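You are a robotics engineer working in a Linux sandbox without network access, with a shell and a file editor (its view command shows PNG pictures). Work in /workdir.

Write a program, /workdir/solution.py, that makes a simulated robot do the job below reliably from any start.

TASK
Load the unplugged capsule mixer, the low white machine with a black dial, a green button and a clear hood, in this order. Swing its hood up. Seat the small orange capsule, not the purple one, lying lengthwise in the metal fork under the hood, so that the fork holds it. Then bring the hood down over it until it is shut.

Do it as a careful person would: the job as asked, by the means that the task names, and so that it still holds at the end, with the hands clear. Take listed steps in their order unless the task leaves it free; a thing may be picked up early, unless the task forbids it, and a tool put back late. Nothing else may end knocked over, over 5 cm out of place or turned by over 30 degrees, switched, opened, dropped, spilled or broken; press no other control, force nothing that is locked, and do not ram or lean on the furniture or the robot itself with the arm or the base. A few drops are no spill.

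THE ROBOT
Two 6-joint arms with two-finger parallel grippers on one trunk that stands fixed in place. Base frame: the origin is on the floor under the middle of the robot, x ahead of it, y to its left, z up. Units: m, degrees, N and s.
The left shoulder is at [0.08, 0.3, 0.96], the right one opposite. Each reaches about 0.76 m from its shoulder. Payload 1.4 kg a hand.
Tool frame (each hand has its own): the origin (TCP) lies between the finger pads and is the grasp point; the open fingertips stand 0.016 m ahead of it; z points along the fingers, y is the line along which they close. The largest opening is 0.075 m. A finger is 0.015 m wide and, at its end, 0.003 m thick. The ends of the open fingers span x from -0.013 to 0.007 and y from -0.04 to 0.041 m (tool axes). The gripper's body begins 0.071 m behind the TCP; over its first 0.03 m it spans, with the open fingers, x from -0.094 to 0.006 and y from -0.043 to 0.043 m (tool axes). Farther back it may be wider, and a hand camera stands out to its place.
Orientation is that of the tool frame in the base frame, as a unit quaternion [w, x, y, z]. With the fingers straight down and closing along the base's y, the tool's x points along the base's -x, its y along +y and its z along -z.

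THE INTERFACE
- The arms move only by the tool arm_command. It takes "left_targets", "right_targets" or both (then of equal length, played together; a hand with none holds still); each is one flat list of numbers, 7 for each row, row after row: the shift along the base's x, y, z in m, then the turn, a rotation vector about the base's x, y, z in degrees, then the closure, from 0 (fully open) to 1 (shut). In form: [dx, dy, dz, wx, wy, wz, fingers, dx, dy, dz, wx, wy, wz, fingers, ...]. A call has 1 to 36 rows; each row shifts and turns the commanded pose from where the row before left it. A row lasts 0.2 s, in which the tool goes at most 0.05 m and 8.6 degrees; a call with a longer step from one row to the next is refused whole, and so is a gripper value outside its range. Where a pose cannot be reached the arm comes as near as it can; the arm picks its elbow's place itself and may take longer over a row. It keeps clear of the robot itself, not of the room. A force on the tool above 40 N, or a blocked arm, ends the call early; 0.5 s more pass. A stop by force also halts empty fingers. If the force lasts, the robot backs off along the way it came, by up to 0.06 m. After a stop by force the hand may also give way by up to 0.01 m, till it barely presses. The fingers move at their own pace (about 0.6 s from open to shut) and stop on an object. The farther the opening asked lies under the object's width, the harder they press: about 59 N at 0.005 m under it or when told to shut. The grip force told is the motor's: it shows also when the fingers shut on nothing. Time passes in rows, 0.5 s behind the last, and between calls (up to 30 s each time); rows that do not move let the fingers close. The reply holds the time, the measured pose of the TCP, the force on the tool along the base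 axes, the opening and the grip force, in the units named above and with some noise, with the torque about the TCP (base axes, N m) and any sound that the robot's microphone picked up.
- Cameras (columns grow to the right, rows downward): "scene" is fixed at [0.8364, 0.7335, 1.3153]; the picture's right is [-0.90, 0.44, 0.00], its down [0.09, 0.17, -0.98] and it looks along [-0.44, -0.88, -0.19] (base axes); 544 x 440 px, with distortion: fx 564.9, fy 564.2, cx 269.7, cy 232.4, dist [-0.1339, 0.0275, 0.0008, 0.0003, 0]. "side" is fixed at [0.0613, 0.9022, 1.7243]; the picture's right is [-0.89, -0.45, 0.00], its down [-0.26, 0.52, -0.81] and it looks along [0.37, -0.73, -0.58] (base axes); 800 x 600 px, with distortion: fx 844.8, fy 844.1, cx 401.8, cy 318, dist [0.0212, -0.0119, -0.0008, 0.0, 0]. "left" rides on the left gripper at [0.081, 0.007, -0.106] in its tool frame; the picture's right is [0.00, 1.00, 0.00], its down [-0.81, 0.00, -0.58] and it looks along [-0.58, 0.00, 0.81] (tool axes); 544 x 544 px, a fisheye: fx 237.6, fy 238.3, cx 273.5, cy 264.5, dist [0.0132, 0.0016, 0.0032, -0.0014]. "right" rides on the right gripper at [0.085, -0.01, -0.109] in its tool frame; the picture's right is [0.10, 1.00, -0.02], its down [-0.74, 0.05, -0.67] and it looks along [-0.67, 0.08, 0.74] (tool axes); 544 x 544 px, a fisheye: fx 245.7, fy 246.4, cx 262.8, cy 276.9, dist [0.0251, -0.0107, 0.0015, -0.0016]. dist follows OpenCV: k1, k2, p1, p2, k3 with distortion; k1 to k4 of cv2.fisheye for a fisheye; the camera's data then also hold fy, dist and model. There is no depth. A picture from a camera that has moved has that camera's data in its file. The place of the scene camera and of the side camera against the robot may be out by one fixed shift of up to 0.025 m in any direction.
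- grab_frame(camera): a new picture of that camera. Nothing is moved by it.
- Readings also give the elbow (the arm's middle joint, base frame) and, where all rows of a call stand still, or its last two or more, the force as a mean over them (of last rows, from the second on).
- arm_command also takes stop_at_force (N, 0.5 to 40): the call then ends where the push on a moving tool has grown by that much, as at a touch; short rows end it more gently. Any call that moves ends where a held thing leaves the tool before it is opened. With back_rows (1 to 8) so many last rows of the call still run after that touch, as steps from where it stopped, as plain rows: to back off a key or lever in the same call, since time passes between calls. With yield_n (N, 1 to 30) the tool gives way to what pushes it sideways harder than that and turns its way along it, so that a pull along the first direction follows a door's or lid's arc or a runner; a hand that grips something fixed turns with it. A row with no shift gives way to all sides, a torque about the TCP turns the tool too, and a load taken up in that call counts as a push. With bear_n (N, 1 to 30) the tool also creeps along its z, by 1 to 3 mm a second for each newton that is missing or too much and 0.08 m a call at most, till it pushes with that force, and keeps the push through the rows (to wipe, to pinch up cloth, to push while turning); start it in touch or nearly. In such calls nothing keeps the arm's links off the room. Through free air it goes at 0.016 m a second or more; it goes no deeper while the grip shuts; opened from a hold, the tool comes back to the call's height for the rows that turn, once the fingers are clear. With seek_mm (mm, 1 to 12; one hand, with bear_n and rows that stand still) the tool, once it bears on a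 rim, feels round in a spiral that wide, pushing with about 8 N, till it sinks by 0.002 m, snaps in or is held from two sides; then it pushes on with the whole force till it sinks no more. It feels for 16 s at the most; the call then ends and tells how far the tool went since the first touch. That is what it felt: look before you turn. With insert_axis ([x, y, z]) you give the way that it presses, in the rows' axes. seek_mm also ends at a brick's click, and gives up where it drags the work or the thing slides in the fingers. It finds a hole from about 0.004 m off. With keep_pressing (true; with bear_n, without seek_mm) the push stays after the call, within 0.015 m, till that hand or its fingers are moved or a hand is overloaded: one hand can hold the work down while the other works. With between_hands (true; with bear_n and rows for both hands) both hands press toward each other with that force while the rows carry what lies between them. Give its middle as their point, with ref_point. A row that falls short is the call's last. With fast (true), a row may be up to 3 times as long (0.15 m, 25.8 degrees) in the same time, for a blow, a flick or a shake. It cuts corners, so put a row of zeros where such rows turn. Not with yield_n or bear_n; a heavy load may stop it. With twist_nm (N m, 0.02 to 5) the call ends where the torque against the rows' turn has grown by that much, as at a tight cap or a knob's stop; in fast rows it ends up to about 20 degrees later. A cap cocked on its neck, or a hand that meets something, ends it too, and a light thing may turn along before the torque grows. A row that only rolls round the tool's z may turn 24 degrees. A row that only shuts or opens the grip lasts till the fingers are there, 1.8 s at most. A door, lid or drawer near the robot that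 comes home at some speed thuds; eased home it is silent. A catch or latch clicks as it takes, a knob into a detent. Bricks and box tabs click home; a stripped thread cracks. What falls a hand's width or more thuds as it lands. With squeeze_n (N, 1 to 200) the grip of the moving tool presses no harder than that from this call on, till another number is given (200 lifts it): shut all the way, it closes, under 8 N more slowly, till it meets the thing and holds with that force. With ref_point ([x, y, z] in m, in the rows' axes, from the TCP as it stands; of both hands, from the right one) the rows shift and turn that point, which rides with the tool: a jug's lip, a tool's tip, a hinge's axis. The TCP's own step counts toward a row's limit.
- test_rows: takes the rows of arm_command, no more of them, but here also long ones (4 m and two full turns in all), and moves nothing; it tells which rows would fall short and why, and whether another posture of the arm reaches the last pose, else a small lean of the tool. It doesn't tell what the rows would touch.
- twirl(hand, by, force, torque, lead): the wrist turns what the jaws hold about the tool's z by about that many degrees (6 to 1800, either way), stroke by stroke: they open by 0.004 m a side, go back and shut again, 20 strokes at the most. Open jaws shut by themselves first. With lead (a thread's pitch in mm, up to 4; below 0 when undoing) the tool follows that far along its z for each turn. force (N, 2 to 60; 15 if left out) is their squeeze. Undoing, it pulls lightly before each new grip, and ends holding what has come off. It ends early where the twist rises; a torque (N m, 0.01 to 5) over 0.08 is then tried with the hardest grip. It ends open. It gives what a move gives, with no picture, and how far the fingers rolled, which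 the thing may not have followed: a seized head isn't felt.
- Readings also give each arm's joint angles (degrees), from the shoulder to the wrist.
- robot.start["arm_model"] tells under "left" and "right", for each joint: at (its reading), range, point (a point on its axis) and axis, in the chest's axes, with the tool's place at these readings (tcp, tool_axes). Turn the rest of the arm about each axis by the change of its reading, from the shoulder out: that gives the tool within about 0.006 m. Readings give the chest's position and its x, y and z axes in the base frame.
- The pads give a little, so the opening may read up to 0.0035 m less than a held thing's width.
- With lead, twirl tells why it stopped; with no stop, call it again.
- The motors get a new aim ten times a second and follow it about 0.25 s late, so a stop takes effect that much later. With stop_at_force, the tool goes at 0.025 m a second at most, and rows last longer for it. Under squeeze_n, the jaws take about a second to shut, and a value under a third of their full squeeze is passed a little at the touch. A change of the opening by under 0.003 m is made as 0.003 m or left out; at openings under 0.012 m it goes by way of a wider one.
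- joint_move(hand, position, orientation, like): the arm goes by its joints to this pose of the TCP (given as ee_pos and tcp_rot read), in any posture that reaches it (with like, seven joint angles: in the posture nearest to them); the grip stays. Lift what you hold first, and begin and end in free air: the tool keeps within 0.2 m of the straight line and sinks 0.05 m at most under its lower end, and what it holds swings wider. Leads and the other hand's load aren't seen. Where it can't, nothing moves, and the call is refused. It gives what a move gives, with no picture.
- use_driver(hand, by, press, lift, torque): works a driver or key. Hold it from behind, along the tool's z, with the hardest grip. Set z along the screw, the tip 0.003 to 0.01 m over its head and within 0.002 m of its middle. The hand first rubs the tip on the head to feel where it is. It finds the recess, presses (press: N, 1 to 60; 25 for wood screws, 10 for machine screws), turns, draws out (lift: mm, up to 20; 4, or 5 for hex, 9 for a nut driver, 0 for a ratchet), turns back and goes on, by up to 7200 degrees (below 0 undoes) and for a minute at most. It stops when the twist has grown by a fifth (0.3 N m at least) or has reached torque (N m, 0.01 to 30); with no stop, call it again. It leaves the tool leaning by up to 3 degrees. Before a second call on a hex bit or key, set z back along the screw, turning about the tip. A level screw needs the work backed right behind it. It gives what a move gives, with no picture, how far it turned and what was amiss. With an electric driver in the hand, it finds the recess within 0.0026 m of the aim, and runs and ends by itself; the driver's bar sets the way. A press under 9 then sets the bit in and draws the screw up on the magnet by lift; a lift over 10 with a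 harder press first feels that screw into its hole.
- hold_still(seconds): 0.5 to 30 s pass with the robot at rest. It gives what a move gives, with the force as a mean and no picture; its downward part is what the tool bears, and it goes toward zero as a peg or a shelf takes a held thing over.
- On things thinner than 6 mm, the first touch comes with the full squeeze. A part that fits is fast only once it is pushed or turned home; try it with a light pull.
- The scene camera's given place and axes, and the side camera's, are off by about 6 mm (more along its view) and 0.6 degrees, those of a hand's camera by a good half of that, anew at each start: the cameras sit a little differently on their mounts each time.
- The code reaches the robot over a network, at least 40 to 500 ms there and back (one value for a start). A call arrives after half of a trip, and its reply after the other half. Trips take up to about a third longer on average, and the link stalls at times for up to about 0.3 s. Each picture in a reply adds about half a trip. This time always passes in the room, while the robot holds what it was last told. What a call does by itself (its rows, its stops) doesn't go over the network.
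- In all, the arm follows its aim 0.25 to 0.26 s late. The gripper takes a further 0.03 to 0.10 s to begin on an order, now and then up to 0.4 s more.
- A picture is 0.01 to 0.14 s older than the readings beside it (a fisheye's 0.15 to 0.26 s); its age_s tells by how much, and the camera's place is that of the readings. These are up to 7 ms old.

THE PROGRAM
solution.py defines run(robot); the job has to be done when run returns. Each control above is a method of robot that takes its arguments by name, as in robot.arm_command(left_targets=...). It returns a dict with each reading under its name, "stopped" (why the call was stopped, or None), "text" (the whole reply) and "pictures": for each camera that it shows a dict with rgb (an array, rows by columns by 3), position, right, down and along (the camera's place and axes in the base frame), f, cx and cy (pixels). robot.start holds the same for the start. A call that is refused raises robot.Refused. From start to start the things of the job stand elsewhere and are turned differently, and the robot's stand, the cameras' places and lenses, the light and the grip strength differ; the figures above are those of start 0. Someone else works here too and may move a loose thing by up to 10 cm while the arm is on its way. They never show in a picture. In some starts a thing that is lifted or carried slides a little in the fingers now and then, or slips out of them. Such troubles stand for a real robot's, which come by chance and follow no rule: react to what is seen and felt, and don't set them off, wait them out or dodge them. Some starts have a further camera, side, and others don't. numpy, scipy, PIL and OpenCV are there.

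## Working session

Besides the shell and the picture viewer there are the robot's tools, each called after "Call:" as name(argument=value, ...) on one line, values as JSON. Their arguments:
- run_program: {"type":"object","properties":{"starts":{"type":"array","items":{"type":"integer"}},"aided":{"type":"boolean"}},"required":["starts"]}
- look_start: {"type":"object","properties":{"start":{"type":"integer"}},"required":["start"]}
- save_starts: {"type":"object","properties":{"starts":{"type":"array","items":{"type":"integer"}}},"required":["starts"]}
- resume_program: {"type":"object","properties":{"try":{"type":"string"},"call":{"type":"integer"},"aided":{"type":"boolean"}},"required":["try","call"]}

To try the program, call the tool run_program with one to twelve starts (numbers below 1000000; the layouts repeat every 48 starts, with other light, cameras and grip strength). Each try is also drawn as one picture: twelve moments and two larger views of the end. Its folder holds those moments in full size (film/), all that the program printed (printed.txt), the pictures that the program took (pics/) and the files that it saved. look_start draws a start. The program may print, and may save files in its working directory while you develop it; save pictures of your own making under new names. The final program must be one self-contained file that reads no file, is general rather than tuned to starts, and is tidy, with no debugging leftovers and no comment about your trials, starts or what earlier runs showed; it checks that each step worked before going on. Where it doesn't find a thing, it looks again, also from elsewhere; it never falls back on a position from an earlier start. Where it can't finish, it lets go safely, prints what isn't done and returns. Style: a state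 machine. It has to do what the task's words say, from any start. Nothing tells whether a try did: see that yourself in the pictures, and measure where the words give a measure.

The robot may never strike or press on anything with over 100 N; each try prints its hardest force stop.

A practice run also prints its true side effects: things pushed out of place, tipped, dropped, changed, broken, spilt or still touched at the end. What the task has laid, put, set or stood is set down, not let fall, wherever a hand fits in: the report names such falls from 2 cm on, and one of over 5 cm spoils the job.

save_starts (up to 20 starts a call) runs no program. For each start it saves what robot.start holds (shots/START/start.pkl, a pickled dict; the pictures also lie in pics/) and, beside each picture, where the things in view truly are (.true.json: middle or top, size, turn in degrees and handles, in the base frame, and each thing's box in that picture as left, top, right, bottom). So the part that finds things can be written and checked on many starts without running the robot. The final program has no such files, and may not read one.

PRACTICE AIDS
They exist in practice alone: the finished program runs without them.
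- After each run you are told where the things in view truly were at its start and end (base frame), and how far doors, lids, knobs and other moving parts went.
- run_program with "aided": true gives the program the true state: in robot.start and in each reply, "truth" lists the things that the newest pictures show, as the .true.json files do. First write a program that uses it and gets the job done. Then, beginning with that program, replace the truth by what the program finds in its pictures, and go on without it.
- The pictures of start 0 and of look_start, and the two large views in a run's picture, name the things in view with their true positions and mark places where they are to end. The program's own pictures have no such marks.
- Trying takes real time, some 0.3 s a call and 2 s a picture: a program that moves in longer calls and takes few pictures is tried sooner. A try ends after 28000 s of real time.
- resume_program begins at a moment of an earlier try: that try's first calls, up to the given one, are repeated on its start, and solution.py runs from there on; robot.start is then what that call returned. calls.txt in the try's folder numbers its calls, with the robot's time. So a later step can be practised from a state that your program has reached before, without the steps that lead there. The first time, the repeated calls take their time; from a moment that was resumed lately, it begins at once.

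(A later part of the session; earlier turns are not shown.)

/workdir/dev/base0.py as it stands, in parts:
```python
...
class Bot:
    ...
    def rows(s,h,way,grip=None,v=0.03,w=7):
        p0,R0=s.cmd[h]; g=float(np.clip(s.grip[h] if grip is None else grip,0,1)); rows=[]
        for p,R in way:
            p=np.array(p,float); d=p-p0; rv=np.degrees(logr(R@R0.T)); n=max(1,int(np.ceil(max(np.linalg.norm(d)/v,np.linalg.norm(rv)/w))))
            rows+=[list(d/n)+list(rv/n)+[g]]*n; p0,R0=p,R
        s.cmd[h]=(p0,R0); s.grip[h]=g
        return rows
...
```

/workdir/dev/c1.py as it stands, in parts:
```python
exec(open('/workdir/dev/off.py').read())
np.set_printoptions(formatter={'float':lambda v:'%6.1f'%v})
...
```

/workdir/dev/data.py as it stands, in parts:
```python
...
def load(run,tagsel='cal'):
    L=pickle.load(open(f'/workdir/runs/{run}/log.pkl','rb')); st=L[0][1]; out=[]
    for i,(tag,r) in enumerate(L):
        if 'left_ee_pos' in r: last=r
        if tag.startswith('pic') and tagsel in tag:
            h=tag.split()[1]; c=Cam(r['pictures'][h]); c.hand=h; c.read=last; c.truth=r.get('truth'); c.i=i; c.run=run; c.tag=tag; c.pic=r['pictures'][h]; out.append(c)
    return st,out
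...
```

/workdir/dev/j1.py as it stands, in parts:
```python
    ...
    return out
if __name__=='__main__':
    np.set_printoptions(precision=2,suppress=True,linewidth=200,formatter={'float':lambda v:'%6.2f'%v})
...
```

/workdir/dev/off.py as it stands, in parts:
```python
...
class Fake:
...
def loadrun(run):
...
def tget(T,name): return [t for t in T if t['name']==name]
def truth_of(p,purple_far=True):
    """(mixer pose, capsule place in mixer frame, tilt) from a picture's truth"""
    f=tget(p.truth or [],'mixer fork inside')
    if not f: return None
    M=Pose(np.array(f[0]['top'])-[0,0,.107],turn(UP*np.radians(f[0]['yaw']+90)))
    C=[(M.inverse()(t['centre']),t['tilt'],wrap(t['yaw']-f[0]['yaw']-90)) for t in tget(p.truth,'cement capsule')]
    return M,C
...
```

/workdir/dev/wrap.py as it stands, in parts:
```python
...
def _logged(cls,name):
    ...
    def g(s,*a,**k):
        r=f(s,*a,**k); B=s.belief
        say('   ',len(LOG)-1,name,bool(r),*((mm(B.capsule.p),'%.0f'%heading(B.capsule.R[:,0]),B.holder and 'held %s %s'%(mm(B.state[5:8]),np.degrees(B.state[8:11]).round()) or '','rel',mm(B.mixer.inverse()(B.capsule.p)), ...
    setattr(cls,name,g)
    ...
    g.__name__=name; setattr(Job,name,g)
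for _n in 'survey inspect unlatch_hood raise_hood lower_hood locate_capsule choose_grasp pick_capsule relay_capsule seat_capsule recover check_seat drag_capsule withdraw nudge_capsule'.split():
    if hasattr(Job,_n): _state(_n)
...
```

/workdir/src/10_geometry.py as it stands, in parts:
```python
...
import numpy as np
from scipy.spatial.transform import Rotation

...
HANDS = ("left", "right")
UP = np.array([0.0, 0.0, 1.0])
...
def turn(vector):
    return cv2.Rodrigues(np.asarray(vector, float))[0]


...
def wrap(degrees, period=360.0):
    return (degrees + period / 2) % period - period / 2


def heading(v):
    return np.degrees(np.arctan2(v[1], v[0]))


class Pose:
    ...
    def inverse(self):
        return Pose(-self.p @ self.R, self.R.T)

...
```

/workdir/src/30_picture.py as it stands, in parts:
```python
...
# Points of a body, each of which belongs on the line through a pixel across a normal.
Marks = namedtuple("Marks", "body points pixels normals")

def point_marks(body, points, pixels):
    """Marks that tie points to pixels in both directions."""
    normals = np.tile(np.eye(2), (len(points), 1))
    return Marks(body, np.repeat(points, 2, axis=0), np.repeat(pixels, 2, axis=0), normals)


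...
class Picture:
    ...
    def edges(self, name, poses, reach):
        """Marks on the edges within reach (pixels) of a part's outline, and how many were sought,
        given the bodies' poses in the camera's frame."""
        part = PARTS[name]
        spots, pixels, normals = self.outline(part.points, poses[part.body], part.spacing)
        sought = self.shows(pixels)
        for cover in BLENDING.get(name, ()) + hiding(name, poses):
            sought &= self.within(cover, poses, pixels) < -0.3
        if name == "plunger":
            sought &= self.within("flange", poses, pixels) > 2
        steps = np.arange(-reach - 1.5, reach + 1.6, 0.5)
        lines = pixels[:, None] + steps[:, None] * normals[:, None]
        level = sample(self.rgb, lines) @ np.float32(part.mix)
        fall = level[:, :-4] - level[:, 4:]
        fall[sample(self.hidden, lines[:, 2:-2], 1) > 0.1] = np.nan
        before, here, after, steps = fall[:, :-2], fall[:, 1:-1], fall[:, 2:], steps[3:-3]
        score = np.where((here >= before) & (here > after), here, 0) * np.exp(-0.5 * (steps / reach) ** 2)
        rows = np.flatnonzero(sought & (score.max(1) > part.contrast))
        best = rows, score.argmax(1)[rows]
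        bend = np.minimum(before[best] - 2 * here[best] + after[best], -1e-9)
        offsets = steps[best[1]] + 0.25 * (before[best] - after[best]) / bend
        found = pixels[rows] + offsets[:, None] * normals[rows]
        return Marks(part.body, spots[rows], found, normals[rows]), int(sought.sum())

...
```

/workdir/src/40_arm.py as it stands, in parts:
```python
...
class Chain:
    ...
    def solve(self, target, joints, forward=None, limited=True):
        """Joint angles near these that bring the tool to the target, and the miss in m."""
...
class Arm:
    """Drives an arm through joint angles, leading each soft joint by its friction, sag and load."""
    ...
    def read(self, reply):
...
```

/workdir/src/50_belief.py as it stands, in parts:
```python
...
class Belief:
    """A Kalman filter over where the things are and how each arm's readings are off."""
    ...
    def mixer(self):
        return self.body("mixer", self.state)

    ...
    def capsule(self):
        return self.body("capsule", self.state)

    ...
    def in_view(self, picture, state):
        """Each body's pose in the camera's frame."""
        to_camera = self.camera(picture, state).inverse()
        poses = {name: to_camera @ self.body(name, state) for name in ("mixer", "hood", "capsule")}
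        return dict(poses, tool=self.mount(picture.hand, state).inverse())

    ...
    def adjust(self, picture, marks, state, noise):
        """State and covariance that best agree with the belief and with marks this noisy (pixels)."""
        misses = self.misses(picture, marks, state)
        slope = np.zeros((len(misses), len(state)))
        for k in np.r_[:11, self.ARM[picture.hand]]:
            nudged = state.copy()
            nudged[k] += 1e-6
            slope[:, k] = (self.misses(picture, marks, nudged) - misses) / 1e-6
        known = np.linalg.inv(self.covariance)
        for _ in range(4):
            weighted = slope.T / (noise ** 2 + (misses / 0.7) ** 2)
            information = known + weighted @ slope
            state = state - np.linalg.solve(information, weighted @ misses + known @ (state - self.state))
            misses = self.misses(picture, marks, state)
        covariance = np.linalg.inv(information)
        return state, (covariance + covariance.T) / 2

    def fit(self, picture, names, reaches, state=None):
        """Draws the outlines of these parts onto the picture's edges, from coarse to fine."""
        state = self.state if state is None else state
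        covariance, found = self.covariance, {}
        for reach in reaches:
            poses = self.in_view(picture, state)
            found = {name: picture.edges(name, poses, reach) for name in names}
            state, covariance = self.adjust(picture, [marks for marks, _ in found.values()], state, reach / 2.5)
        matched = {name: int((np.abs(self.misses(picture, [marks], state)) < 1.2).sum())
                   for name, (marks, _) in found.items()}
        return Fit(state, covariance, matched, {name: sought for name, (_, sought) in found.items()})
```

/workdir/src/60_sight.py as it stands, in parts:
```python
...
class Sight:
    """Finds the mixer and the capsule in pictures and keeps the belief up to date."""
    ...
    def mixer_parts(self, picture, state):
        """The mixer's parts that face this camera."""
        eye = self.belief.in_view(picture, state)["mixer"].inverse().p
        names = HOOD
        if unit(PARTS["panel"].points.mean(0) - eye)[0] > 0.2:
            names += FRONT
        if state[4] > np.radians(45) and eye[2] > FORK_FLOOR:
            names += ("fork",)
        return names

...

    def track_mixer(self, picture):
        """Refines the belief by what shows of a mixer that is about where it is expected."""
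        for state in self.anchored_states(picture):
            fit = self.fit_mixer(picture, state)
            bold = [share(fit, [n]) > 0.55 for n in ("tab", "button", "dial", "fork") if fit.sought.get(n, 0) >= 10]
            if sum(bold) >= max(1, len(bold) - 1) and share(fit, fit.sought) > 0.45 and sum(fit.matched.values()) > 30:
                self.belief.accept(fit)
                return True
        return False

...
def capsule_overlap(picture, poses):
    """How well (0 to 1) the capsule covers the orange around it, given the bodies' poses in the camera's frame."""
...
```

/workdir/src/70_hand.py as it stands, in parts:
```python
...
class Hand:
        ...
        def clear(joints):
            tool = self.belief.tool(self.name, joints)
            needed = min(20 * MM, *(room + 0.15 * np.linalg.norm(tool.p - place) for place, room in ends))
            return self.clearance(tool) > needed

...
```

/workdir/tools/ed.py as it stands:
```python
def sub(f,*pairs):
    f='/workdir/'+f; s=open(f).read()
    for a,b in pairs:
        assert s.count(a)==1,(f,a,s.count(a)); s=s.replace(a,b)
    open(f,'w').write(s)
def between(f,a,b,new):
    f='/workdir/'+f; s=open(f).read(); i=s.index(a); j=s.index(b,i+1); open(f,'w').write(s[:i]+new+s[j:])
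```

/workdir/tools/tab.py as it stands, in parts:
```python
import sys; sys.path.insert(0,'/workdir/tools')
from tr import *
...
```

```bash
cd /workdir && python3 - <<'E'
import sys; sys.path.insert(0,'/workdir/tools')
from ed import *
sub('src/10_geometry.py',('from scipy.spatial.transform','from scipy.linalg import block_diag\nfrom scipy.spatial.transform'))
sub('src/30_picture.py',
('''Marks = namedtuple("Marks", "body points pixels normals")''','''# Blur and shine shift the lines of one outline together: swell holds the usual ways (pixels).
Marks = namedtuple("Marks", "body points pixels normals swell")'''),
('np.repeat(pixels, 2, axis=0), normals)','np.repeat(pixels, 2, axis=0), normals, 0 * normals)'),
('''        return Marks(part.body, spots[rows], found, normals[rows]), int(sought.sum())''',
'''        extent = ((pixels - pixels.mean(0)) * normals).sum(1)
        swell = np.c_[np.full(len(extent), 0.6), extent / (np.abs(extent).max() + 1e-9)]
        return Marks(part.body, spots[rows], found, normals[rows], swell[rows]), int(sought.sum())'''))
between('src/50_belief.py','        known = np.linalg.inv(self.covariance)','    def fit(','''        size, swell = len(state), block_diag(*[m.swell for m in marks])
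        slope = np.c_[slope, swell]
        known = block_diag(np.linalg.inv(self.covariance), np.eye(swell.shape[1]))
        change = np.r_[state - self.state, np.zeros(swell.shape[1])]
        for _ in range(4):
            weighted = slope.T / (noise ** 2 + (misses / 0.7) ** 2)
            information = known + weighted @ slope
            change -= np.linalg.solve(information, weighted @ misses + known @ change)
            state = self.state + change[:size]
            misses = self.misses(picture, marks, state) + swell @ change[size:]
        covariance = np.linalg.inv(information)[:size, :size]
        return state, (covariance + covariance.T) / 2

''')
sub('src/50_belief.py',('state)) < 1.2).sum())','state)) < 1.5).sum())'))
sub('src/60_sight.py',('- eye)[0] > 0.2:','- eye)[0] > 0.42:'))
E
cat >> dev/off.py <<'E'
def replay(run,each=None,upto=10**9,cache={}):
    """repeat the belief's operations of a run with the present code; each(op,state,picture,result,B,S)"""
    if cache.get('run')!=run: cache.clear(); cache.update(run=run,data=loadrun(run))
    st,arms,P=cache['data']; P={p.i:p for p in P}
    for a in arms.values(): a.read(st)
    B=Belief(arms); S=Sight(B)
    for cls,name,i,args,joints,state in pickle.load(open(f'/workdir/runs/{run}/ops.pkl','rb')):
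        if i>upto or i>max(P): break
        for h in arms: arms[h].joints=joints[h]
        pic=any(isinstance(x,str) and x=='PIC' for x in args)
        r=getattr(B if cls=='Belief' else S,name)(*[P[i] if isinstance(x,str) and x=='PIC' else x for x in args])
        if each and pic and name!='arrive': each(name,state,P[i],r,B,S)
    return B
def cap_error(p,B):
    T=truth_of(p)
    if not T or not T[1]: return None
    rel=B.mixer.inverse()(B.capsule.p); c=min(T[1],key=lambda c:np.linalg.norm(c[0]-rel))
    return np.r_[(rel-c[0])*1e3,wrap(heading(B.capsule.R[:,0])-np.degrees(B.state[3])-c[2],180)],c[0]*1e3,c[1]
E
cat > dev/r1.py <<'E'
exec(open('/workdir/dev/off.py').read())
np.set_printoptions(formatter={'float':lambda v:'%5.1f'%v})
for a in sys.argv[1:]:
    run,lo,hi=a.split(':'); rows={}
    def each(op,state,p,r,B,S):
        if p.i<int(lo): return
        e=cap_error(p,B); row=rows.setdefault(p.i,[state[:5],p.hand[0],'',None,0]); row[2]+=op[0]+op.split('_')[1][0]+'-+'[bool(r)]; row[3]=e
        row[4]=capsule_overlap(p,B.in_view(p,B.state)) if B.state[7]>-.5 else 0
    replay(run,each,int(hi)); print(run)
    for i,r in rows.items(): print(i,r[0],r[1],r[2].ljust(9),'ov %.2f'%r[4],*(('err',r[3][0],'T',r[3][1].round().astype(int),r[3][2]) if r[3] else ()))
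E
python3 dev/r1.py 012_start0:44:99 012_start41:60:94 012_start13:68:92 012_start5:64:92
```

```text
012_start0
45 locat r tm+fc+    ov 0.81 err [ -2.7  -2.1  -0.0   0.5] T [ -86 -407    7] 0
48 pick_ r tm+tc+    ov 0.88 err [ -3.6  -1.0   0.0  -0.8] T [ -86 -407    7] 0
50 pick_ r tm+tc+    ov 0.90 err [ -4.2  -0.5   0.0  -1.1] T [ -86 -407    7] 0
52 pick_ r tm+tc+    ov 0.90 err [ -4.3  -0.4   0.0  -1.4] T [ -86 -407    7] 0
55 pick_ r tm+tc+    ov 0.89 err [ -4.1  -0.7   0.0  -1.4] T [ -86 -407    7] 0
58 pick_ r tc+tm+    ov 0.94 err [ -4.5  -1.2  -0.6  -1.2] T [ -87 -406   31] 1
60 relay r tc+tm+    ov 0.94 err [ -1.5   1.0  -0.5  -0.9] T [ -85 -182   36] 1
65 relay r tm+tc+    ov 0.91 err [ -1.3   0.9   0.0  -1.5] T [ -86 -182    7] 0
69 pick_ l tm+tc+    ov 0.89 err [ -1.2   0.4   0.0  -1.2] T [ -86 -182    7] 0
71 pick_ l tm+tc+    ov 0.91 err [ -1.1   0.4  -0.0  -1.0] T [ -86 -182    7] 0
73 pick_ l tm+tc+    ov 0.91 err [ -0.8   0.4  -0.2  -0.9] T [ -86 -182    7] 0
75 pick_ l tm+tc+    ov 0.89 err [ -0.5   0.4  -0.3  -1.0] T [ -86 -182    7] 0
78 pick_ l tc+tm+    ov 0.93 err [ -0.7  -0.3  -0.8  -1.8] T [ -95 -174   36] 1
80 seat_ l tc+tm+    ov 0.91 err [  0.0   0.3  -0.5  -3.2] T [-55  -2 157] 6
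82 seat_ l tc+tm+    ov 0.93 err [  2.4   0.0  -0.3  -3.3] T [-21   1 138] 5
84 seat_ l tc+tm+    ov 0.94 err [  5.0  -0.4  -0.4  -3.5] T [ -1   3 126] 5
88 seat_ l tc+tm+    ov 0.95 err [  3.5  -0.3   0.1  -4.2] T [  0   2 128] 6
90 seat_ l tc+tm+    ov 0.87 err [  2.8  -0.6   0.3  -3.3] T [  3  -1 122] 6
95 check l tm+tc+    ov 0.85 err [  1.2  -0.3   0.8  -3.4] T [  1  -1 118] 32
97 check l tm+tc+    ov 0.87 err [  1.4  -0.3   0.7  -2.7] T [  1  -1 118] 32
99 check l tm+tc+    ov 0.84 err [  1.4  -0.4   0.7  -2.5] T [  1  -1 118] 32
012_start41
60 pick_ r tc+tm+    ov 0.68 err [  3.5   1.6  -0.7  -0.5] T [   0 -191   36] 0
62 relay r tc+tm-    ov 0.69 err [  4.1   5.2  -0.3  -0.7] T [-118 -184   39] 1
67 relay r tm+tc+    ov 0.92 err [  1.6   3.2  -0.0   1.0] T [-118 -182    7] 0
71 pick_ l tm+tc+    ov 0.89 err [ -1.0  -0.2   0.4   0.6] T [-118 -182    7] 0
73 pick_ l tm+tc+    ov 0.89 err [ -0.7  -0.2   0.5   0.5] T [-118 -182    7] 0
75 pick_ l tm+tc+    ov 0.88 err [ -0.5  -0.1   0.5   0.4] T [-118 -182    7] 0
77 pick_ l tm+tc+    ov 0.84 err [ -0.4  -0.1   0.5   0.4] T [-118 -182    7] 0
80 pick_ l tc+tm+    ov 0.91 err [ -0.3   0.5   0.8  -0.7] T [-128 -175   34] 0
82 seat_ l tc+tm+    ov 0.88 err [ -2.4   0.6   0.1  -1.6] T [-57  -4 154] 15
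84 seat_ l tc+tm+    ov 0.89 err [ -3.7   1.4   0.0  -2.9] T [-14   0 139] 15
86 seat_ l tc+tm+    ov 0.91 err [ -4.0   1.5  -0.1  -2.6] T [  9  -3 130] 15
88 seat_ l tc+tm+    ov 0.93 err [ -3.4   1.6   0.1  -2.2] T [ 10  -2 123] 15
92 seat_ l tc+tm+    ov 0.92 err [ -3.1   1.0  -0.0  -3.1] T [  8  -1 127] 14
94 seat_ l tc+tm+    ov 0.93 err [ -3.5   0.6   0.5  -3.9] T [  9  -1 122] 15
012_start13
70 pick_ r tm+tc+    ov 0.87 err [ -0.9  -0.0  -0.0  -0.1] T [ -88 -178    7] 0
72 pick_ r tm+tc+    ov 0.89 err [ -0.9  -0.0  -0.1  -0.2] T [ -88 -178    7] 0
74 pick_ r tm+tc+    ov 0.90 err [ -0.8  -0.0  -0.1  -0.3] T [ -88 -178    7] 0
76 pick_ r tm+tc+    ov 0.90 err [ -0.7  -0.1  -0.2  -0.3] T [ -88 -178    7] 0
79 pick_ r tc+tm+    ov 0.90 err [ -0.5  -0.2  -0.3  -1.0] T [ -91 -180   37] 0
81 seat_ r tc+tm+    ov 0.91 err [ -0.8  -0.2   0.6  -0.9] T [-60   1 150] 3
83 seat_ r tc+tm+    ov 0.92 err [  0.4   0.4   0.1  -0.7] T [-15   3 138] 5
85 seat_ r tc+tm+    ov 0.95 err [ -0.4   0.1   1.2  -1.6] T [  6   1 127] 5
87 seat_ r tc+tm+    ov 0.93 err [  0.2   0.5   0.3  -2.2] T [  7   1 122] 5
90 seat_ r tc+tm+    ov 0.94 err [  0.2   0.6   0.9  -2.9] T [  6   1 127] 4
92 seat_ r tc+tm+    ov 0.93 err [  1.0   0.8   0.3  -3.1] T [  7   1 122] 5
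012_start5
65 relay l tm-tc+    ov 0.79 err [ -5.6  -3.6   0.0  -0.1] T [-81 183   7] 0
68 pick_ l tm+tc+    ov 0.86 err [ -2.5  -1.2   0.1  -0.0] T [-81 183   7] 0
70 pick_ l tm+tc+    ov 0.87 err [ -2.5  -1.4   0.0  -0.1] T [-81 183   7] 0
72 pick_ l tm+tc+    ov 0.89 err [ -2.4  -1.2   0.1  -0.2] T [-81 183   7] 0
74 pick_ l tm+tc+    ov 0.90 err [ -2.4  -1.1   0.3  -0.3] T [-81 183   7] 0
77 pick_ l tc+tm+    ov 0.91 err [ -3.4  -1.0  -0.1  -1.0] T [-83 182  34] 0
79 seat_ l tc+tm+    ov 0.91 err [ -3.0  -0.3   0.1  -2.1] T [-59   4 151] 6
81 seat_ l tc+tm+    ov 0.92 err [ -2.4  -0.2   0.7  -3.0] T [-17  -2 138] 7
85 seat_ l tc+tm+    ov 0.90 err [ -1.0   0.3   0.9  -2.8] T [  3   2 125] 6
87 seat_ l tc+tm-    ov 0.91 err [ -2.0  -2.6   1.1  -3.9] T [  7   1 122] 8
92 seat_ l tc+tm+    ov 0.93 err [ -1.6  -0.3   0.6  -3.4] T [  6   0 127] 7
```

```bash
cd /workdir && cat > dev/r2.py <<'E'
# r2.py "patch code" runs... : depth error of the held capsule through each seating
exec(open('/workdir/dev/off.py').read())
exec(sys.argv[1])
def one(run):
    rows={}
    def each(op,state,p,r,B,S):
        e=cap_error(p,B)
        if e: rows[p.i]=(state,e,B.holder,rows.get(p.i,(0,0,0,True))[3] and bool(r))
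    replay(run,each,260); out=[]; last=None; near=[]
    for i,(s,e,h,ok) in rows.items():
        if s=='seat_capsule':
            if last[0]!='seat_capsule': out.append(['%s@%d pick %4.1f |'%(run,i,last[1][0][0])])
            if len(out[-1])<9:
                out[-1].append('%4.1f%s'%(e[0][0],' ' if ok else '?'))
                if e[1][2]<134: near.append(e[0][:3])
        last=(s,e)
    return [' '.join(o) for o in out],near
if __name__=='__main__':
    import multiprocessing as mp; cv2.setNumThreads(1); N=[]
    for o,n in mp.Pool(2).map(one,sys.argv[2:],1):
        if not globals().get('QUIET'): print('\n'.join(o))
        N+=n
    print('near: mean',np.mean(N,0).round(1),'sd',np.std(N,0).round(1))
E
export OMP_NUM_THREADS=1 OPENBLAS_NUM_THREADS=1; R="012_start0 012_start41 012_start13 012_start5"; time python3 dev/r2.py "" $R
python3 dev/r2.py "
_mp=Sight.mixer_parts
def mp_(s,p,st):
    n=_mp(s,p,st)
    return tuple(x for x in n if x!='shell') if 'fork' in n else n
Sight.mixer_parts=mp_" $R
```

```text
012_start0@80 pick -0.7 |  0.0   2.4   5.0   3.5   2.8 
012_start41@82 pick -0.3 | -2.6  -3.9  -4.2  -3.6  -3.3  -3.9  -3.7  -3.3 
012_start13@81 pick -0.5 | -0.8   0.4  -0.4   0.2   0.2   1.0   0.0   0.4 
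012_start13@161 pick -5.2 | -4.5  -3.0  -2.5  -1.8  -1.6  -1.4  -1.6  -1.4 
012_start13@259 pick -10.7 | -10.5 
012_start5@79 pick -3.4 | -3.0  -2.4  -1.0  -2.0? -1.6  -0.9? -0.2  -0.7 
012_start5@201 pick -6.1 | -5.5  -5.3  -3.4  -2.7  -1.5  -2.2  -2.1? -2.6 
near: mean [-1.2  0.1  0.6] sd [2.1 0.9 0.5]
012_start0@80 pick -1.0 |  0.2   2.9   6.4?  5.2   4.0?
012_start41@82 pick -1.1 | -4.0  -3.0  -2.9  -2.8  -2.5  -2.9  -2.6  -2.2 
012_start13@81 pick -0.9 | -0.5   0.7  -0.3   0.7?  0.3   1.4? -0.4  -0.2 
012_start13@161 pick -5.2 | -4.2? -2.3? -1.7? -0.8? -0.8? -0.3? -0.3? -0.3?
012_start13@259 pick -10.3 | -9.6 
012_start5@79 pick -3.4 | -2.7  -2.1  -0.8? -1.7? -1.2  -0.6? -0.5  -1.1?
012_start5@201 pick -6.4 | -5.9  -5.8  -3.9  -3.3  -2.1? -3.1  -2.7? -2.9?
near: mean [-0.8 -1.1  0.4] sd [2.3 1.4 0.7]
real	0m45.513s
user	1m23.953s
sys	0m1.235s
```

```bash
cd /workdir && cat > dev/r3.py <<'E'
exec(open('/workdir/dev/off.py').read())
np.set_printoptions(formatter={'float':lambda v:'%4.1f'%v})
for run in sys.argv[1:]:
    rows={}; keep={}
    def each(op,state,p,r,B,S):
        if state!='seat_capsule': keep.clear(); return
        if op!='track_mixer': return
        if 's' not in keep: keep['s']=B.state.copy(); keep['n']=0
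        keep['n']+=1
        if keep['n']>6: return
        e=cap_error(p,B); s=B.state; B.state=keep['s']; k=cap_error(p,B); B.state=s; A=B.ARM[p.hand]
        print(run[4:],p.i,'err',e[0][:3],'kin only',k[0][:3],'held',s[5:8]*1e3,'play',np.degrees(s[A[:6]]),'off',np.degrees(s[A[6:12]]),'hood %.1f'%B.hood_angle)
    replay(run,each,100)
E
python3 dev/r3.py 012_start0 012_start41 012_start13 012_start5
```

```text
start0 80 err [ 0.0  0.3 -0.5] kin only [ 0.0  0.3 -0.5] held [ 2.4  0.1 11.8] play [ 0.0  0.0 -0.1 -0.2 -0.4  0.1] off [ 0.1  1.1 -0.6  5.2 -0.4 -0.6] hood 86.1
start0 82 err [ 2.4  0.0 -0.3] kin only [ 2.4 -0.3 -1.1] held [ 2.3  0.1 11.9] play [ 0.1 -0.0 -0.1 -0.1 -0.2  0.1] off [ 0.1  1.1 -0.6  5.2 -0.4 -0.6] hood 86.1
start0 84 err [ 5.0 -0.4 -0.4] kin only [ 5.9 -2.4 -0.2] held [ 2.2  0.1 11.8] play [ 0.0 -0.0 -0.0  0.1  0.1  0.3] off [ 0.0  1.2 -0.7  5.2 -0.4 -0.6] hood 86.1
start0 88 err [ 3.5 -0.3  0.1] kin only [ 5.4 -4.7  1.4] held [ 2.2  0.1 11.8] play [-0.1 -0.0  0.1  0.4  0.3  0.4] off [-0.1  1.4 -0.8  5.2 -0.5 -0.7] hood 86.0
start0 90 err [ 2.8 -0.6  0.3] kin only [ 4.3 -5.1  0.8] held [ 2.3  0.1 11.7] play [-0.1 -0.0  0.0  0.3  0.3  0.3] off [-0.1  1.4 -0.9  5.2 -0.5 -0.7] hood 86.0
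start41 82 err [-2.4  0.6  0.1] kin only [-2.4  0.6  0.1] held [ 4.6  0.6 13.4] play [ 0.2 -0.0  0.0 -0.2 -0.3  0.1] off [-0.2 -0.3  0.1 -1.8  0.1  0.9] hood 74.3
start41 84 err [-3.7  1.4  0.0] kin only [-2.5  0.4 -0.2] held [ 4.4  0.6 13.7] play [ 0.2 -0.1  0.1  0.1 -0.3 -0.4] off [-0.3 -0.0 -0.2 -1.8 -0.0  0.8] hood 74.2
start41 86 err [-4.0  1.5 -0.1] kin only [-2.5  1.0 -0.2] held [ 4.2  0.6 13.8] play [ 0.2 -0.1  0.1  0.2 -0.3 -0.1] off [-0.3  0.1 -0.3 -1.8 -0.0  0.8] hood 74.1
start41 88 err [-3.4  1.6  0.1] kin only [-2.0  1.4  0.1] held [ 4.1  0.6 13.6] play [ 0.2 -0.0  0.1  0.1 -0.4 -0.1] off [-0.3  0.1 -0.3 -1.8 -0.0  0.9] hood 74.0
start41 92 err [-3.1  1.0 -0.0] kin only [-2.0  0.7  0.5] held [ 4.1  0.6 13.9] play [ 0.2 -0.0  0.1  0.1 -0.4 -0.2] off [-0.3  0.1 -0.3 -1.8 -0.0  0.8] hood 74.0
start41 94 err [-3.5  0.6  0.5] kin only [-2.3  0.8  0.7] held [ 4.1  0.5 13.7] play [ 0.2 -0.0  0.0  0.1 -0.3 -0.2] off [-0.3  0.1 -0.3 -1.8  0.0  0.8] hood 73.9
start13 81 err [-0.8 -0.2  0.6] kin only [-0.8 -0.2  0.6] held [ 4.6  0.5 13.7] play [-0.1 -0.0 -0.0 -0.0 -0.1 -0.0] off [-0.2 -0.1  0.1  0.5  0.8  0.2] hood 88.4
start13 83 err [ 0.4  0.4  0.1] kin only [ 1.1 -1.8 -0.2] held [ 4.6  0.5 13.7] play [ 0.1 -0.0 -0.1 -0.2 -0.2 -0.1] off [-0.2 -0.2  0.1  0.5  0.8  0.3] hood 88.4
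start13 85 err [-0.4  0.1  1.2] kin only [ 0.3 -2.3  0.7] held [ 4.4  0.5 13.8] play [ 0.1 -0.0 -0.1 -0.2 -0.2 -0.1] off [-0.2 -0.1  0.1  0.5  0.8  0.3] hood 88.4
start13 87 err [ 0.2  0.5  0.3] kin only [ 0.7 -2.1  0.4] held [ 4.2  0.5 14.3] play [ 0.2  0.0 -0.0 -0.1 -0.1  0.0] off [-0.2 -0.1  0.1  0.5  0.8  0.3] hood 88.4
start13 90 err [ 0.2  0.6  0.9] kin only [ 0.5 -2.1  0.6] held [ 4.1  0.5 14.4] play [ 0.2 -0.0 -0.1 -0.1 -0.0  0.0] off [-0.2 -0.1  0.1  0.5  0.8  0.3] hood 88.4
start13 92 err [ 1.0  0.8  0.3] kin only [ 1.1 -1.9  0.3] held [ 4.0  0.5 14.6] play [ 0.2  0.0 -0.0 -0.1 -0.0 -0.0] off [-0.2 -0.1  0.1  0.5  0.8  0.3] hood 88.4
start5 79 err [-3.0 -0.3  0.1] kin only [-3.0 -0.3  0.1] held [ 4.4  0.1 14.5] play [-0.1  0.0 -0.1 -0.0 -0.1 -0.1] off [-0.7 -0.7 -0.0  2.9 -0.6 -0.1] hood 88.5
start5 81 err [-2.4 -0.2  0.7] kin only [-1.4  2.3 -0.3] held [ 4.1  0.1 14.9] play [ 0.1 -0.1 -0.1  0.1 -0.3 -0.1] off [-0.6 -0.8  0.1  2.8 -0.6 -0.1] hood 88.6
start5 85 err [-1.0  0.3  0.9] kin only [-0.7  2.7 -0.1] held [ 3.8  0.1 15.2] play [ 0.1 -0.1 -0.1  0.1 -0.2 -0.1] off [-0.6 -0.8  0.1  2.8 -0.6 -0.1] hood 88.5
start5 87 err [-2.0 -2.6  1.1] kin only [-1.9 -0.4  0.3] held [ 3.7  0.1 15.4] play [ 0.1 -0.0 -0.1  0.1 -0.2 -0.1] off [-0.6 -0.8  0.1  2.8 -0.6 -0.1] hood 88.5
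start5 92 err [-1.6 -0.3  0.6] kin only [-1.7  1.9  0.7] held [ 3.5  0.1 15.7] play [ 0.1 -0.0 -0.0  0.1 -0.1 -0.1] off [-0.6 -0.8  0.1  2.8 -0.6 -0.1] hood 88.5
start5 94 err [-0.9  0.5  0.2] kin only [-1.3  2.5  0.4] held [ 3.4  0.1 15.9] play [ 0.1 -0.0 -0.0  0.1 -0.1 -0.1] off [-0.6 -0.8  0.1  2.8 -0.6 -0.1] hood 88.5
```

```bash
cd /workdir && cat > dev/r4.py <<'E'
exec(open('/workdir/dev/off.py').read())
np.set_printoptions(formatter={'float':lambda v:'%5.1f'%v})
for run,h,lo,hi,ref in (('012_start0','left',76,90,80),('012_start5','left',75,96,79),('012_start13','right',77,91,81),('012_start41','left',78,88,82)):
    L=pickle.load(open(f'runs/{run}/log.pkl','rb')); st=L[0][1]; arms={k:Arm(Fake(st),k) for k in HANDS}; B=Belief(arms); a=arms[h]; B.state,B.covariance,B.holder=L[ref][2]; print(run)
    for i in range(lo-3,hi):
        if L[i][0]!='go': continue
        q0=a.joints; a.read(L[i][1])
        if i<lo: continue
        c=min((np.array(t['centre']) for t in tget(L[i][1]['truth'],'cement capsule')),key=lambda c:np.linalg.norm(c-B.capsule.p))
        R=turn(UP*a.joints[0]*np.sign(a.chain.axes[0][2])); d=R.T@(c-B.capsule.p)*1e3
        if i==lo: d0=d
        print(i,'dq',np.degrees(a.joints-q0),'true-read (radial,lateral,up)',d-d0)
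    del L
E
python3 dev/r4.py
```

```text
012_start0
76 dq [  0.0  -0.3   1.4  -1.4   0.1  -0.1] true-read (radial,lateral,up) [  0.0   0.0   0.0]
77 dq [  0.2  -4.5   1.8   3.1  -0.1   0.2] true-read (radial,lateral,up) [  0.8   1.0   0.2]
79 dq [-17.9 -25.8  20.7  -4.8  -5.0 -12.3] true-read (radial,lateral,up) [  4.1  -2.6   1.5]
81 dq [ -1.9   9.5 -11.0   1.8  -0.6  -1.3] true-read (radial,lateral,up) [  1.4  -3.1   2.4]
83 dq [ -1.2   6.7  -8.8   1.8  -1.1  -1.0] true-read (radial,lateral,up) [ -2.6  -2.9   1.4]
85 dq [  0.4  -0.3  -0.3  -0.3   0.0  -0.2] true-read (radial,lateral,up) [ -3.2   0.1   0.3]
86 dq [ -0.3   0.3  -0.2  -0.1  -0.2   0.3] true-read (radial,lateral,up) [ -3.3  -1.3   1.4]
87 dq [  0.2  -0.2   0.4   0.1   0.0  -0.4] true-read (radial,lateral,up) [ -2.8  -0.2   0.3]
89 dq [  0.2  -0.3   2.4  -2.6  -0.1   0.0] true-read (radial,lateral,up) [ -1.9   0.3   0.6]
012_start5
75 dq [  0.1   0.1   0.0  -0.2   0.0  -0.1] true-read (radial,lateral,up) [  0.0   0.0   0.0]
76 dq [ -0.3  -2.7  -3.1   6.2  -0.0  -0.1] true-read (radial,lateral,up) [ -0.1  -2.4  -0.1]
78 dq [ 20.2   6.0 -32.5  20.2   2.6  -0.9] true-read (radial,lateral,up) [  1.3  -1.2  -0.9]
80 dq [ -2.0  10.3 -12.9   1.8  -1.5  -1.2] true-read (radial,lateral,up) [  0.7  -4.1  -0.9]
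82 dq [ -1.3   4.8  -5.3   0.0  -0.8  -0.8] true-read (radial,lateral,up) [  0.5  -4.2  -1.0]
83 dq [  0.2   0.6  -1.2   0.9   0.1   0.3] true-read (radial,lateral,up) [  0.0  -2.2  -1.1]
84 dq [ -0.2   0.1   0.2  -0.2  -0.0  -0.4] true-read (radial,lateral,up) [ -0.1  -4.9  -1.0]
86 dq [  0.3  -0.9   2.9  -3.4   0.4   0.4] true-read (radial,lateral,up) [  0.1  -1.8  -1.5]
88 dq [  0.1   0.5  -2.4   2.4   0.1   0.2] true-read (radial,lateral,up) [  0.4  -1.7  -1.6]
89 dq [ -0.3   0.5  -1.1   1.4  -0.6  -0.4] true-read (radial,lateral,up) [  0.7  -4.3  -0.5]
90 dq [  0.2   0.0   0.3  -1.3  -0.1  -0.1] true-read (radial,lateral,up) [  0.0  -1.7  -0.7]
91 dq [ -0.2  -0.2   0.2   0.3   0.1  -0.1] true-read (radial,lateral,up) [  0.9  -3.9  -1.9]
93 dq [ -0.1  -0.6   2.7  -3.0  -0.2  -0.1] true-read (radial,lateral,up) [  0.5  -4.6  -1.8]
95 dq [ -0.0   0.1  -2.2   1.9   0.2  -0.0] true-read (radial,lateral,up) [  0.6  -4.4  -1.1]
012_start13
77 dq [ -0.0   0.1   0.3  -0.6  -0.2   0.0] true-read (radial,lateral,up) [  0.0   0.0   0.0]
78 dq [ -0.0  -3.2  -3.9   7.6   0.1   0.1] true-read (radial,lateral,up) [ -0.3   0.1  -0.3]
80 dq [ 34.2  23.3 -56.5  27.7  64.4  90.6] true-read (radial,lateral,up) [  2.1  -1.1  -0.4]
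82 dq [ -3.9   6.9  -7.3  -2.5  -0.8  -3.8] true-read (radial,lateral,up) [  1.9   1.5   0.4]
84 dq [ -1.9   3.7  -3.9  -0.2  -0.6  -1.4] true-read (radial,lateral,up) [  2.8   1.5  -0.6]
86 dq [  0.1  -0.9   3.2  -3.0   0.3   0.0] true-read (radial,lateral,up) [  2.3   1.5  -0.2]
88 dq [ -0.1   0.4  -2.6   2.1  -0.1   0.1] true-read (radial,lateral,up) [  2.2   0.8  -0.1]
89 dq [ -0.0   1.1  -1.8   1.8  -0.1   0.4] true-read (radial,lateral,up) [  2.2   1.5  -0.6]
012_start41
78 dq [  0.1   0.4  -0.3  -0.8  -0.4   0.1] true-read (radial,lateral,up) [  0.0   0.0   0.0]
79 dq [ -0.3  -5.2   3.4   2.3  -0.1  -0.7] true-read (radial,lateral,up) [  0.6  -3.4  -0.5]
81 dq [ -8.0 -21.7  20.9 -13.3  40.3  29.9] true-read (radial,lateral,up) [  2.0  -3.2   3.6]
83 dq [ -2.2  10.9 -14.7   3.5  -1.0  -2.0] true-read (radial,lateral,up) [  1.6  -2.8   3.9]
85 dq [ -1.0   7.3 -11.0   3.3  -1.2   0.5] true-read (radial,lateral,up) [  2.1  -3.2   3.8]
87 dq [ -0.1  -1.1   4.4  -4.4  -0.2  -0.8] true-read (radial,lateral,up) [  1.4  -3.8   3.6]
```

```bash
cd /workdir && wc -l src/*.py && cat src/10_geometry.py src/20_shapes.py
```

```text
   98 src/10_geometry.py
   55 src/20_shapes.py
  164 src/30_picture.py
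  138 src/40_arm.py
  173 src/50_belief.py
  202 src/60_sight.py
  143 src/70_hand.py
  101 src/75_plan.py
  327 src/80_job.py
 1401 total
import itertools
from collections import Counter, namedtuple

import cv2
import numpy as np
from scipy.linalg import block_diag
from scipy.spatial.transform import Rotation

MM = 0.001
HANDS = ("left", "right")
UP = np.array([0.0, 0.0, 1.0])


class Trouble(Exception):
    """A step did not work out."""


# ---------------------------------------------------------------- geometry

def turn(vector):
    return cv2.Rodrigues(np.asarray(vector, float))[0]


def turn_vector(matrix):
    return Rotation.from_matrix(matrix).as_rotvec()


def unit(v):
    return v / (np.linalg.norm(v, axis=-1, keepdims=True) + 1e-15)


def wrap(degrees, period=360.0):
    return (degrees + period / 2) % period - period / 2


def heading(v):
    return np.degrees(np.arctan2(v[1], v[0]))


class Pose:
    """A rigid placement: pose(points) maps points, pose @ other chains."""

    def __init__(self, p=(0, 0, 0), R=None):
        self.p = np.array(p, float)
        self.R = np.eye(3) if R is None else R

    def __call__(self, points):
        return np.asarray(points, float) @ self.R.T + self.p

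    def __matmul__(self, other):
        return Pose(self(other.p), self.R @ other.R)

    def inverse(self):
        return Pose(-self.p @ self.R, self.R.T)

    def shifted(self, by):
        return Pose(self.p + by, self.R)

    def toward(self, other, share):
        spin = turn(share * turn_vector(other.R @ self.R.T))
        return Pose(self.p + share * (other.p - self.p), spin @ self.R)

    def gap(self, other):
        """Distance in m and angle in degrees to another pose."""
        angle = np.linalg.norm(turn_vector(other.R @ self.R.T))
        return np.linalg.norm(other.p - self.p), np.degrees(angle)


def tool_axes(azimuth, tilt, lean=0.0, roll=0.0):
    """Fingers tilted from straight down toward the azimuth, then leant sideways."""
    a, t, s, r = np.radians([azimuth, tilt, lean, roll])
    down = np.diag([-1.0, 1.0, -1.0])
    return turn([0, 0, a]) @ turn([s, 0, 0]) @ turn([0, -t, 0]) @ down @ turn([0, 0, r])


def putting(point, place, axes):
    """The tool pose with these axes that brings a point of the tool to a place."""
    return Pose(np.asarray(place) - axes @ point, axes)


def box(xs, ys, zs, radius=0.0):
    """Corner points (m) of a box given in mm, its edges rounded by the radius."""
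    corners = np.array(list(itertools.product(xs, ys, zs)), float)
    if radius:
        outward = np.sign(corners - corners.mean(0))[:, None]
        fan = unit(np.array(list(itertools.product((0.0, 1.0), repeat=3))[1:]))
        corners = (corners[:, None] + radius * outward * (fan - 1)).reshape(-1, 3)
    return corners * MM


def cylinder(first, second, radius):
    """Rim points (m) of a cylinder given in mm that lies along a coordinate axis."""
    angle = np.arange(24) * np.pi / 12
    ring = radius * np.c_[0 * angle, np.cos(angle), np.sin(angle)]
    ring = np.roll(ring, np.abs(np.subtract(first, second)).argmax(), axis=1)
    return np.r_[ring + first, ring + second] * MM


# ---------------------------------------------------------------- shapes
# A part is a convex shape. Its outline is sought where the colour mix (weights of
# red, green and blue) falls outward by at least the contrast, every few pixels.
Part = namedtuple("Part", "body points mix contrast spacing", defaults=(None,) * 3)
DARK = (-0.33, -0.33, -0.33)
ORANGE = (1.0, -0.2, -0.8)

# Mixer and shut hood: origin on the counter under the fork, x to the back, z up.
# Capsule: origin in its middle, x toward the plunger.
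PARTS = {
    "tab": Part("hood", box((-82.5, -60.5), (-29.1, 29.1), (136.5, 143.1), 1.6), (-1.2, 0.4, 0.4), 0.06, 2.5),
    "shell": Part("hood", box((-60.5, 68), (-74.2, 74.2), (96.8, 148.6)), (-1, 0.5, 0.5), 0.012, 6),
    "button": Part("mixer", cylinder((-107.6, -60, 46), (-103.7, -60, 46), 10.8), (-0.8, 0.8, -0.5), 0.05, 2),
    "dial": Part("mixer", cylinder((-121.9, 52, 46), (-103.7, 52, 46), 9.7), DARK, 0.06, 2.5),
    "panel": Part("mixer", box((-103.7, -102.7), (-83.5, 83.5), (16.5, 78.5)), DARK, 0.03, 6),
    "screen": Part("mixer", box((-103.7, -103.6), (-33.1, 16.9), (36.6, 58.5)), (-0.2, 1, -0.8), 0.012, 5),
    "fork": Part("mixer", box((-12.5, 12.5), (-22.3, 22.3), (104, 115), 1), DARK, 0.04, 2),
    "fork front": Part("mixer", box((-12, -9.5), (-22, 22), (98, 115.5))),
    "fork shadow": Part("mixer", box((-16, -6), (-26, 26), (98, 108))),
    "barrel": Part("capsule", cylinder((-16.5, 0, 0), (8, 0, 0), 6.2), ORANGE, 0.05, 1.5),
    "flange": Part("capsule", box((7.5, 10.5), (-7, 7), (-7, 7), 1), ORANGE, 0.05, 1.5),
    "plunger": Part("capsule", cylinder((10.5, 0, 0), (16.5, 0, 0), 4.8), np.negative(ORANGE), 0.05, 1.5),
    "halo": Part("capsule", cylinder((-18.5, 0, 0), (18.5, 0, 0), 8.2)),
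}
# A part's outline does not show where it blends with another, nor where a nearer one hides it.
BLENDING = {"barrel": ("flange",), "flange": ("barrel",), "fork": ("fork shadow", "halo"), "shell": ("halo",)}
HIDING = {"barrel": ("plunger", "fork front"), "flange": ("plunger", "fork front"), "plunger": ("flange", "fork front"),
          "shell": ("fork",)}
FRONT = ("button", "dial", "panel", "screen")
HOOD = ("tab", "shell")
CAPSULE = ("barrel", "flange", "plunger")

HINGE = np.array([73, 0, 99]) * MM
HOUSING = box((-103, 100), (-105, 105), (-30, 100))
HOUSING_TOP = 100 * MM
FORK_FLOOR = 107 * MM
FORK_RIM = 115 * MM
TAB_HOLD = np.array([-76, 0, 140]) * MM
CAPSULE_LENGTH = 33 * MM
CAPSULE_RADIUS = 7 * MM

# The gripper, in its tool frame.
FULL_OPENING = 75 * MM
FINGERTIP = np.array([3, 0, 18]) * MM
FINGER_CORNER = np.array([7, 0, 16]) * MM
FINGERTIP_HALF_THICKNESS = 1.25 * MM
TAB_PINCH = np.array([-2, 0, 8]) * MM


def hood_pose(angle):
    """The hood in the mixer's frame, swung up by this angle (radians)."""
    swing = turn([0, angle, 0])
    return Pose(HINGE - swing @ HINGE, swing)
```

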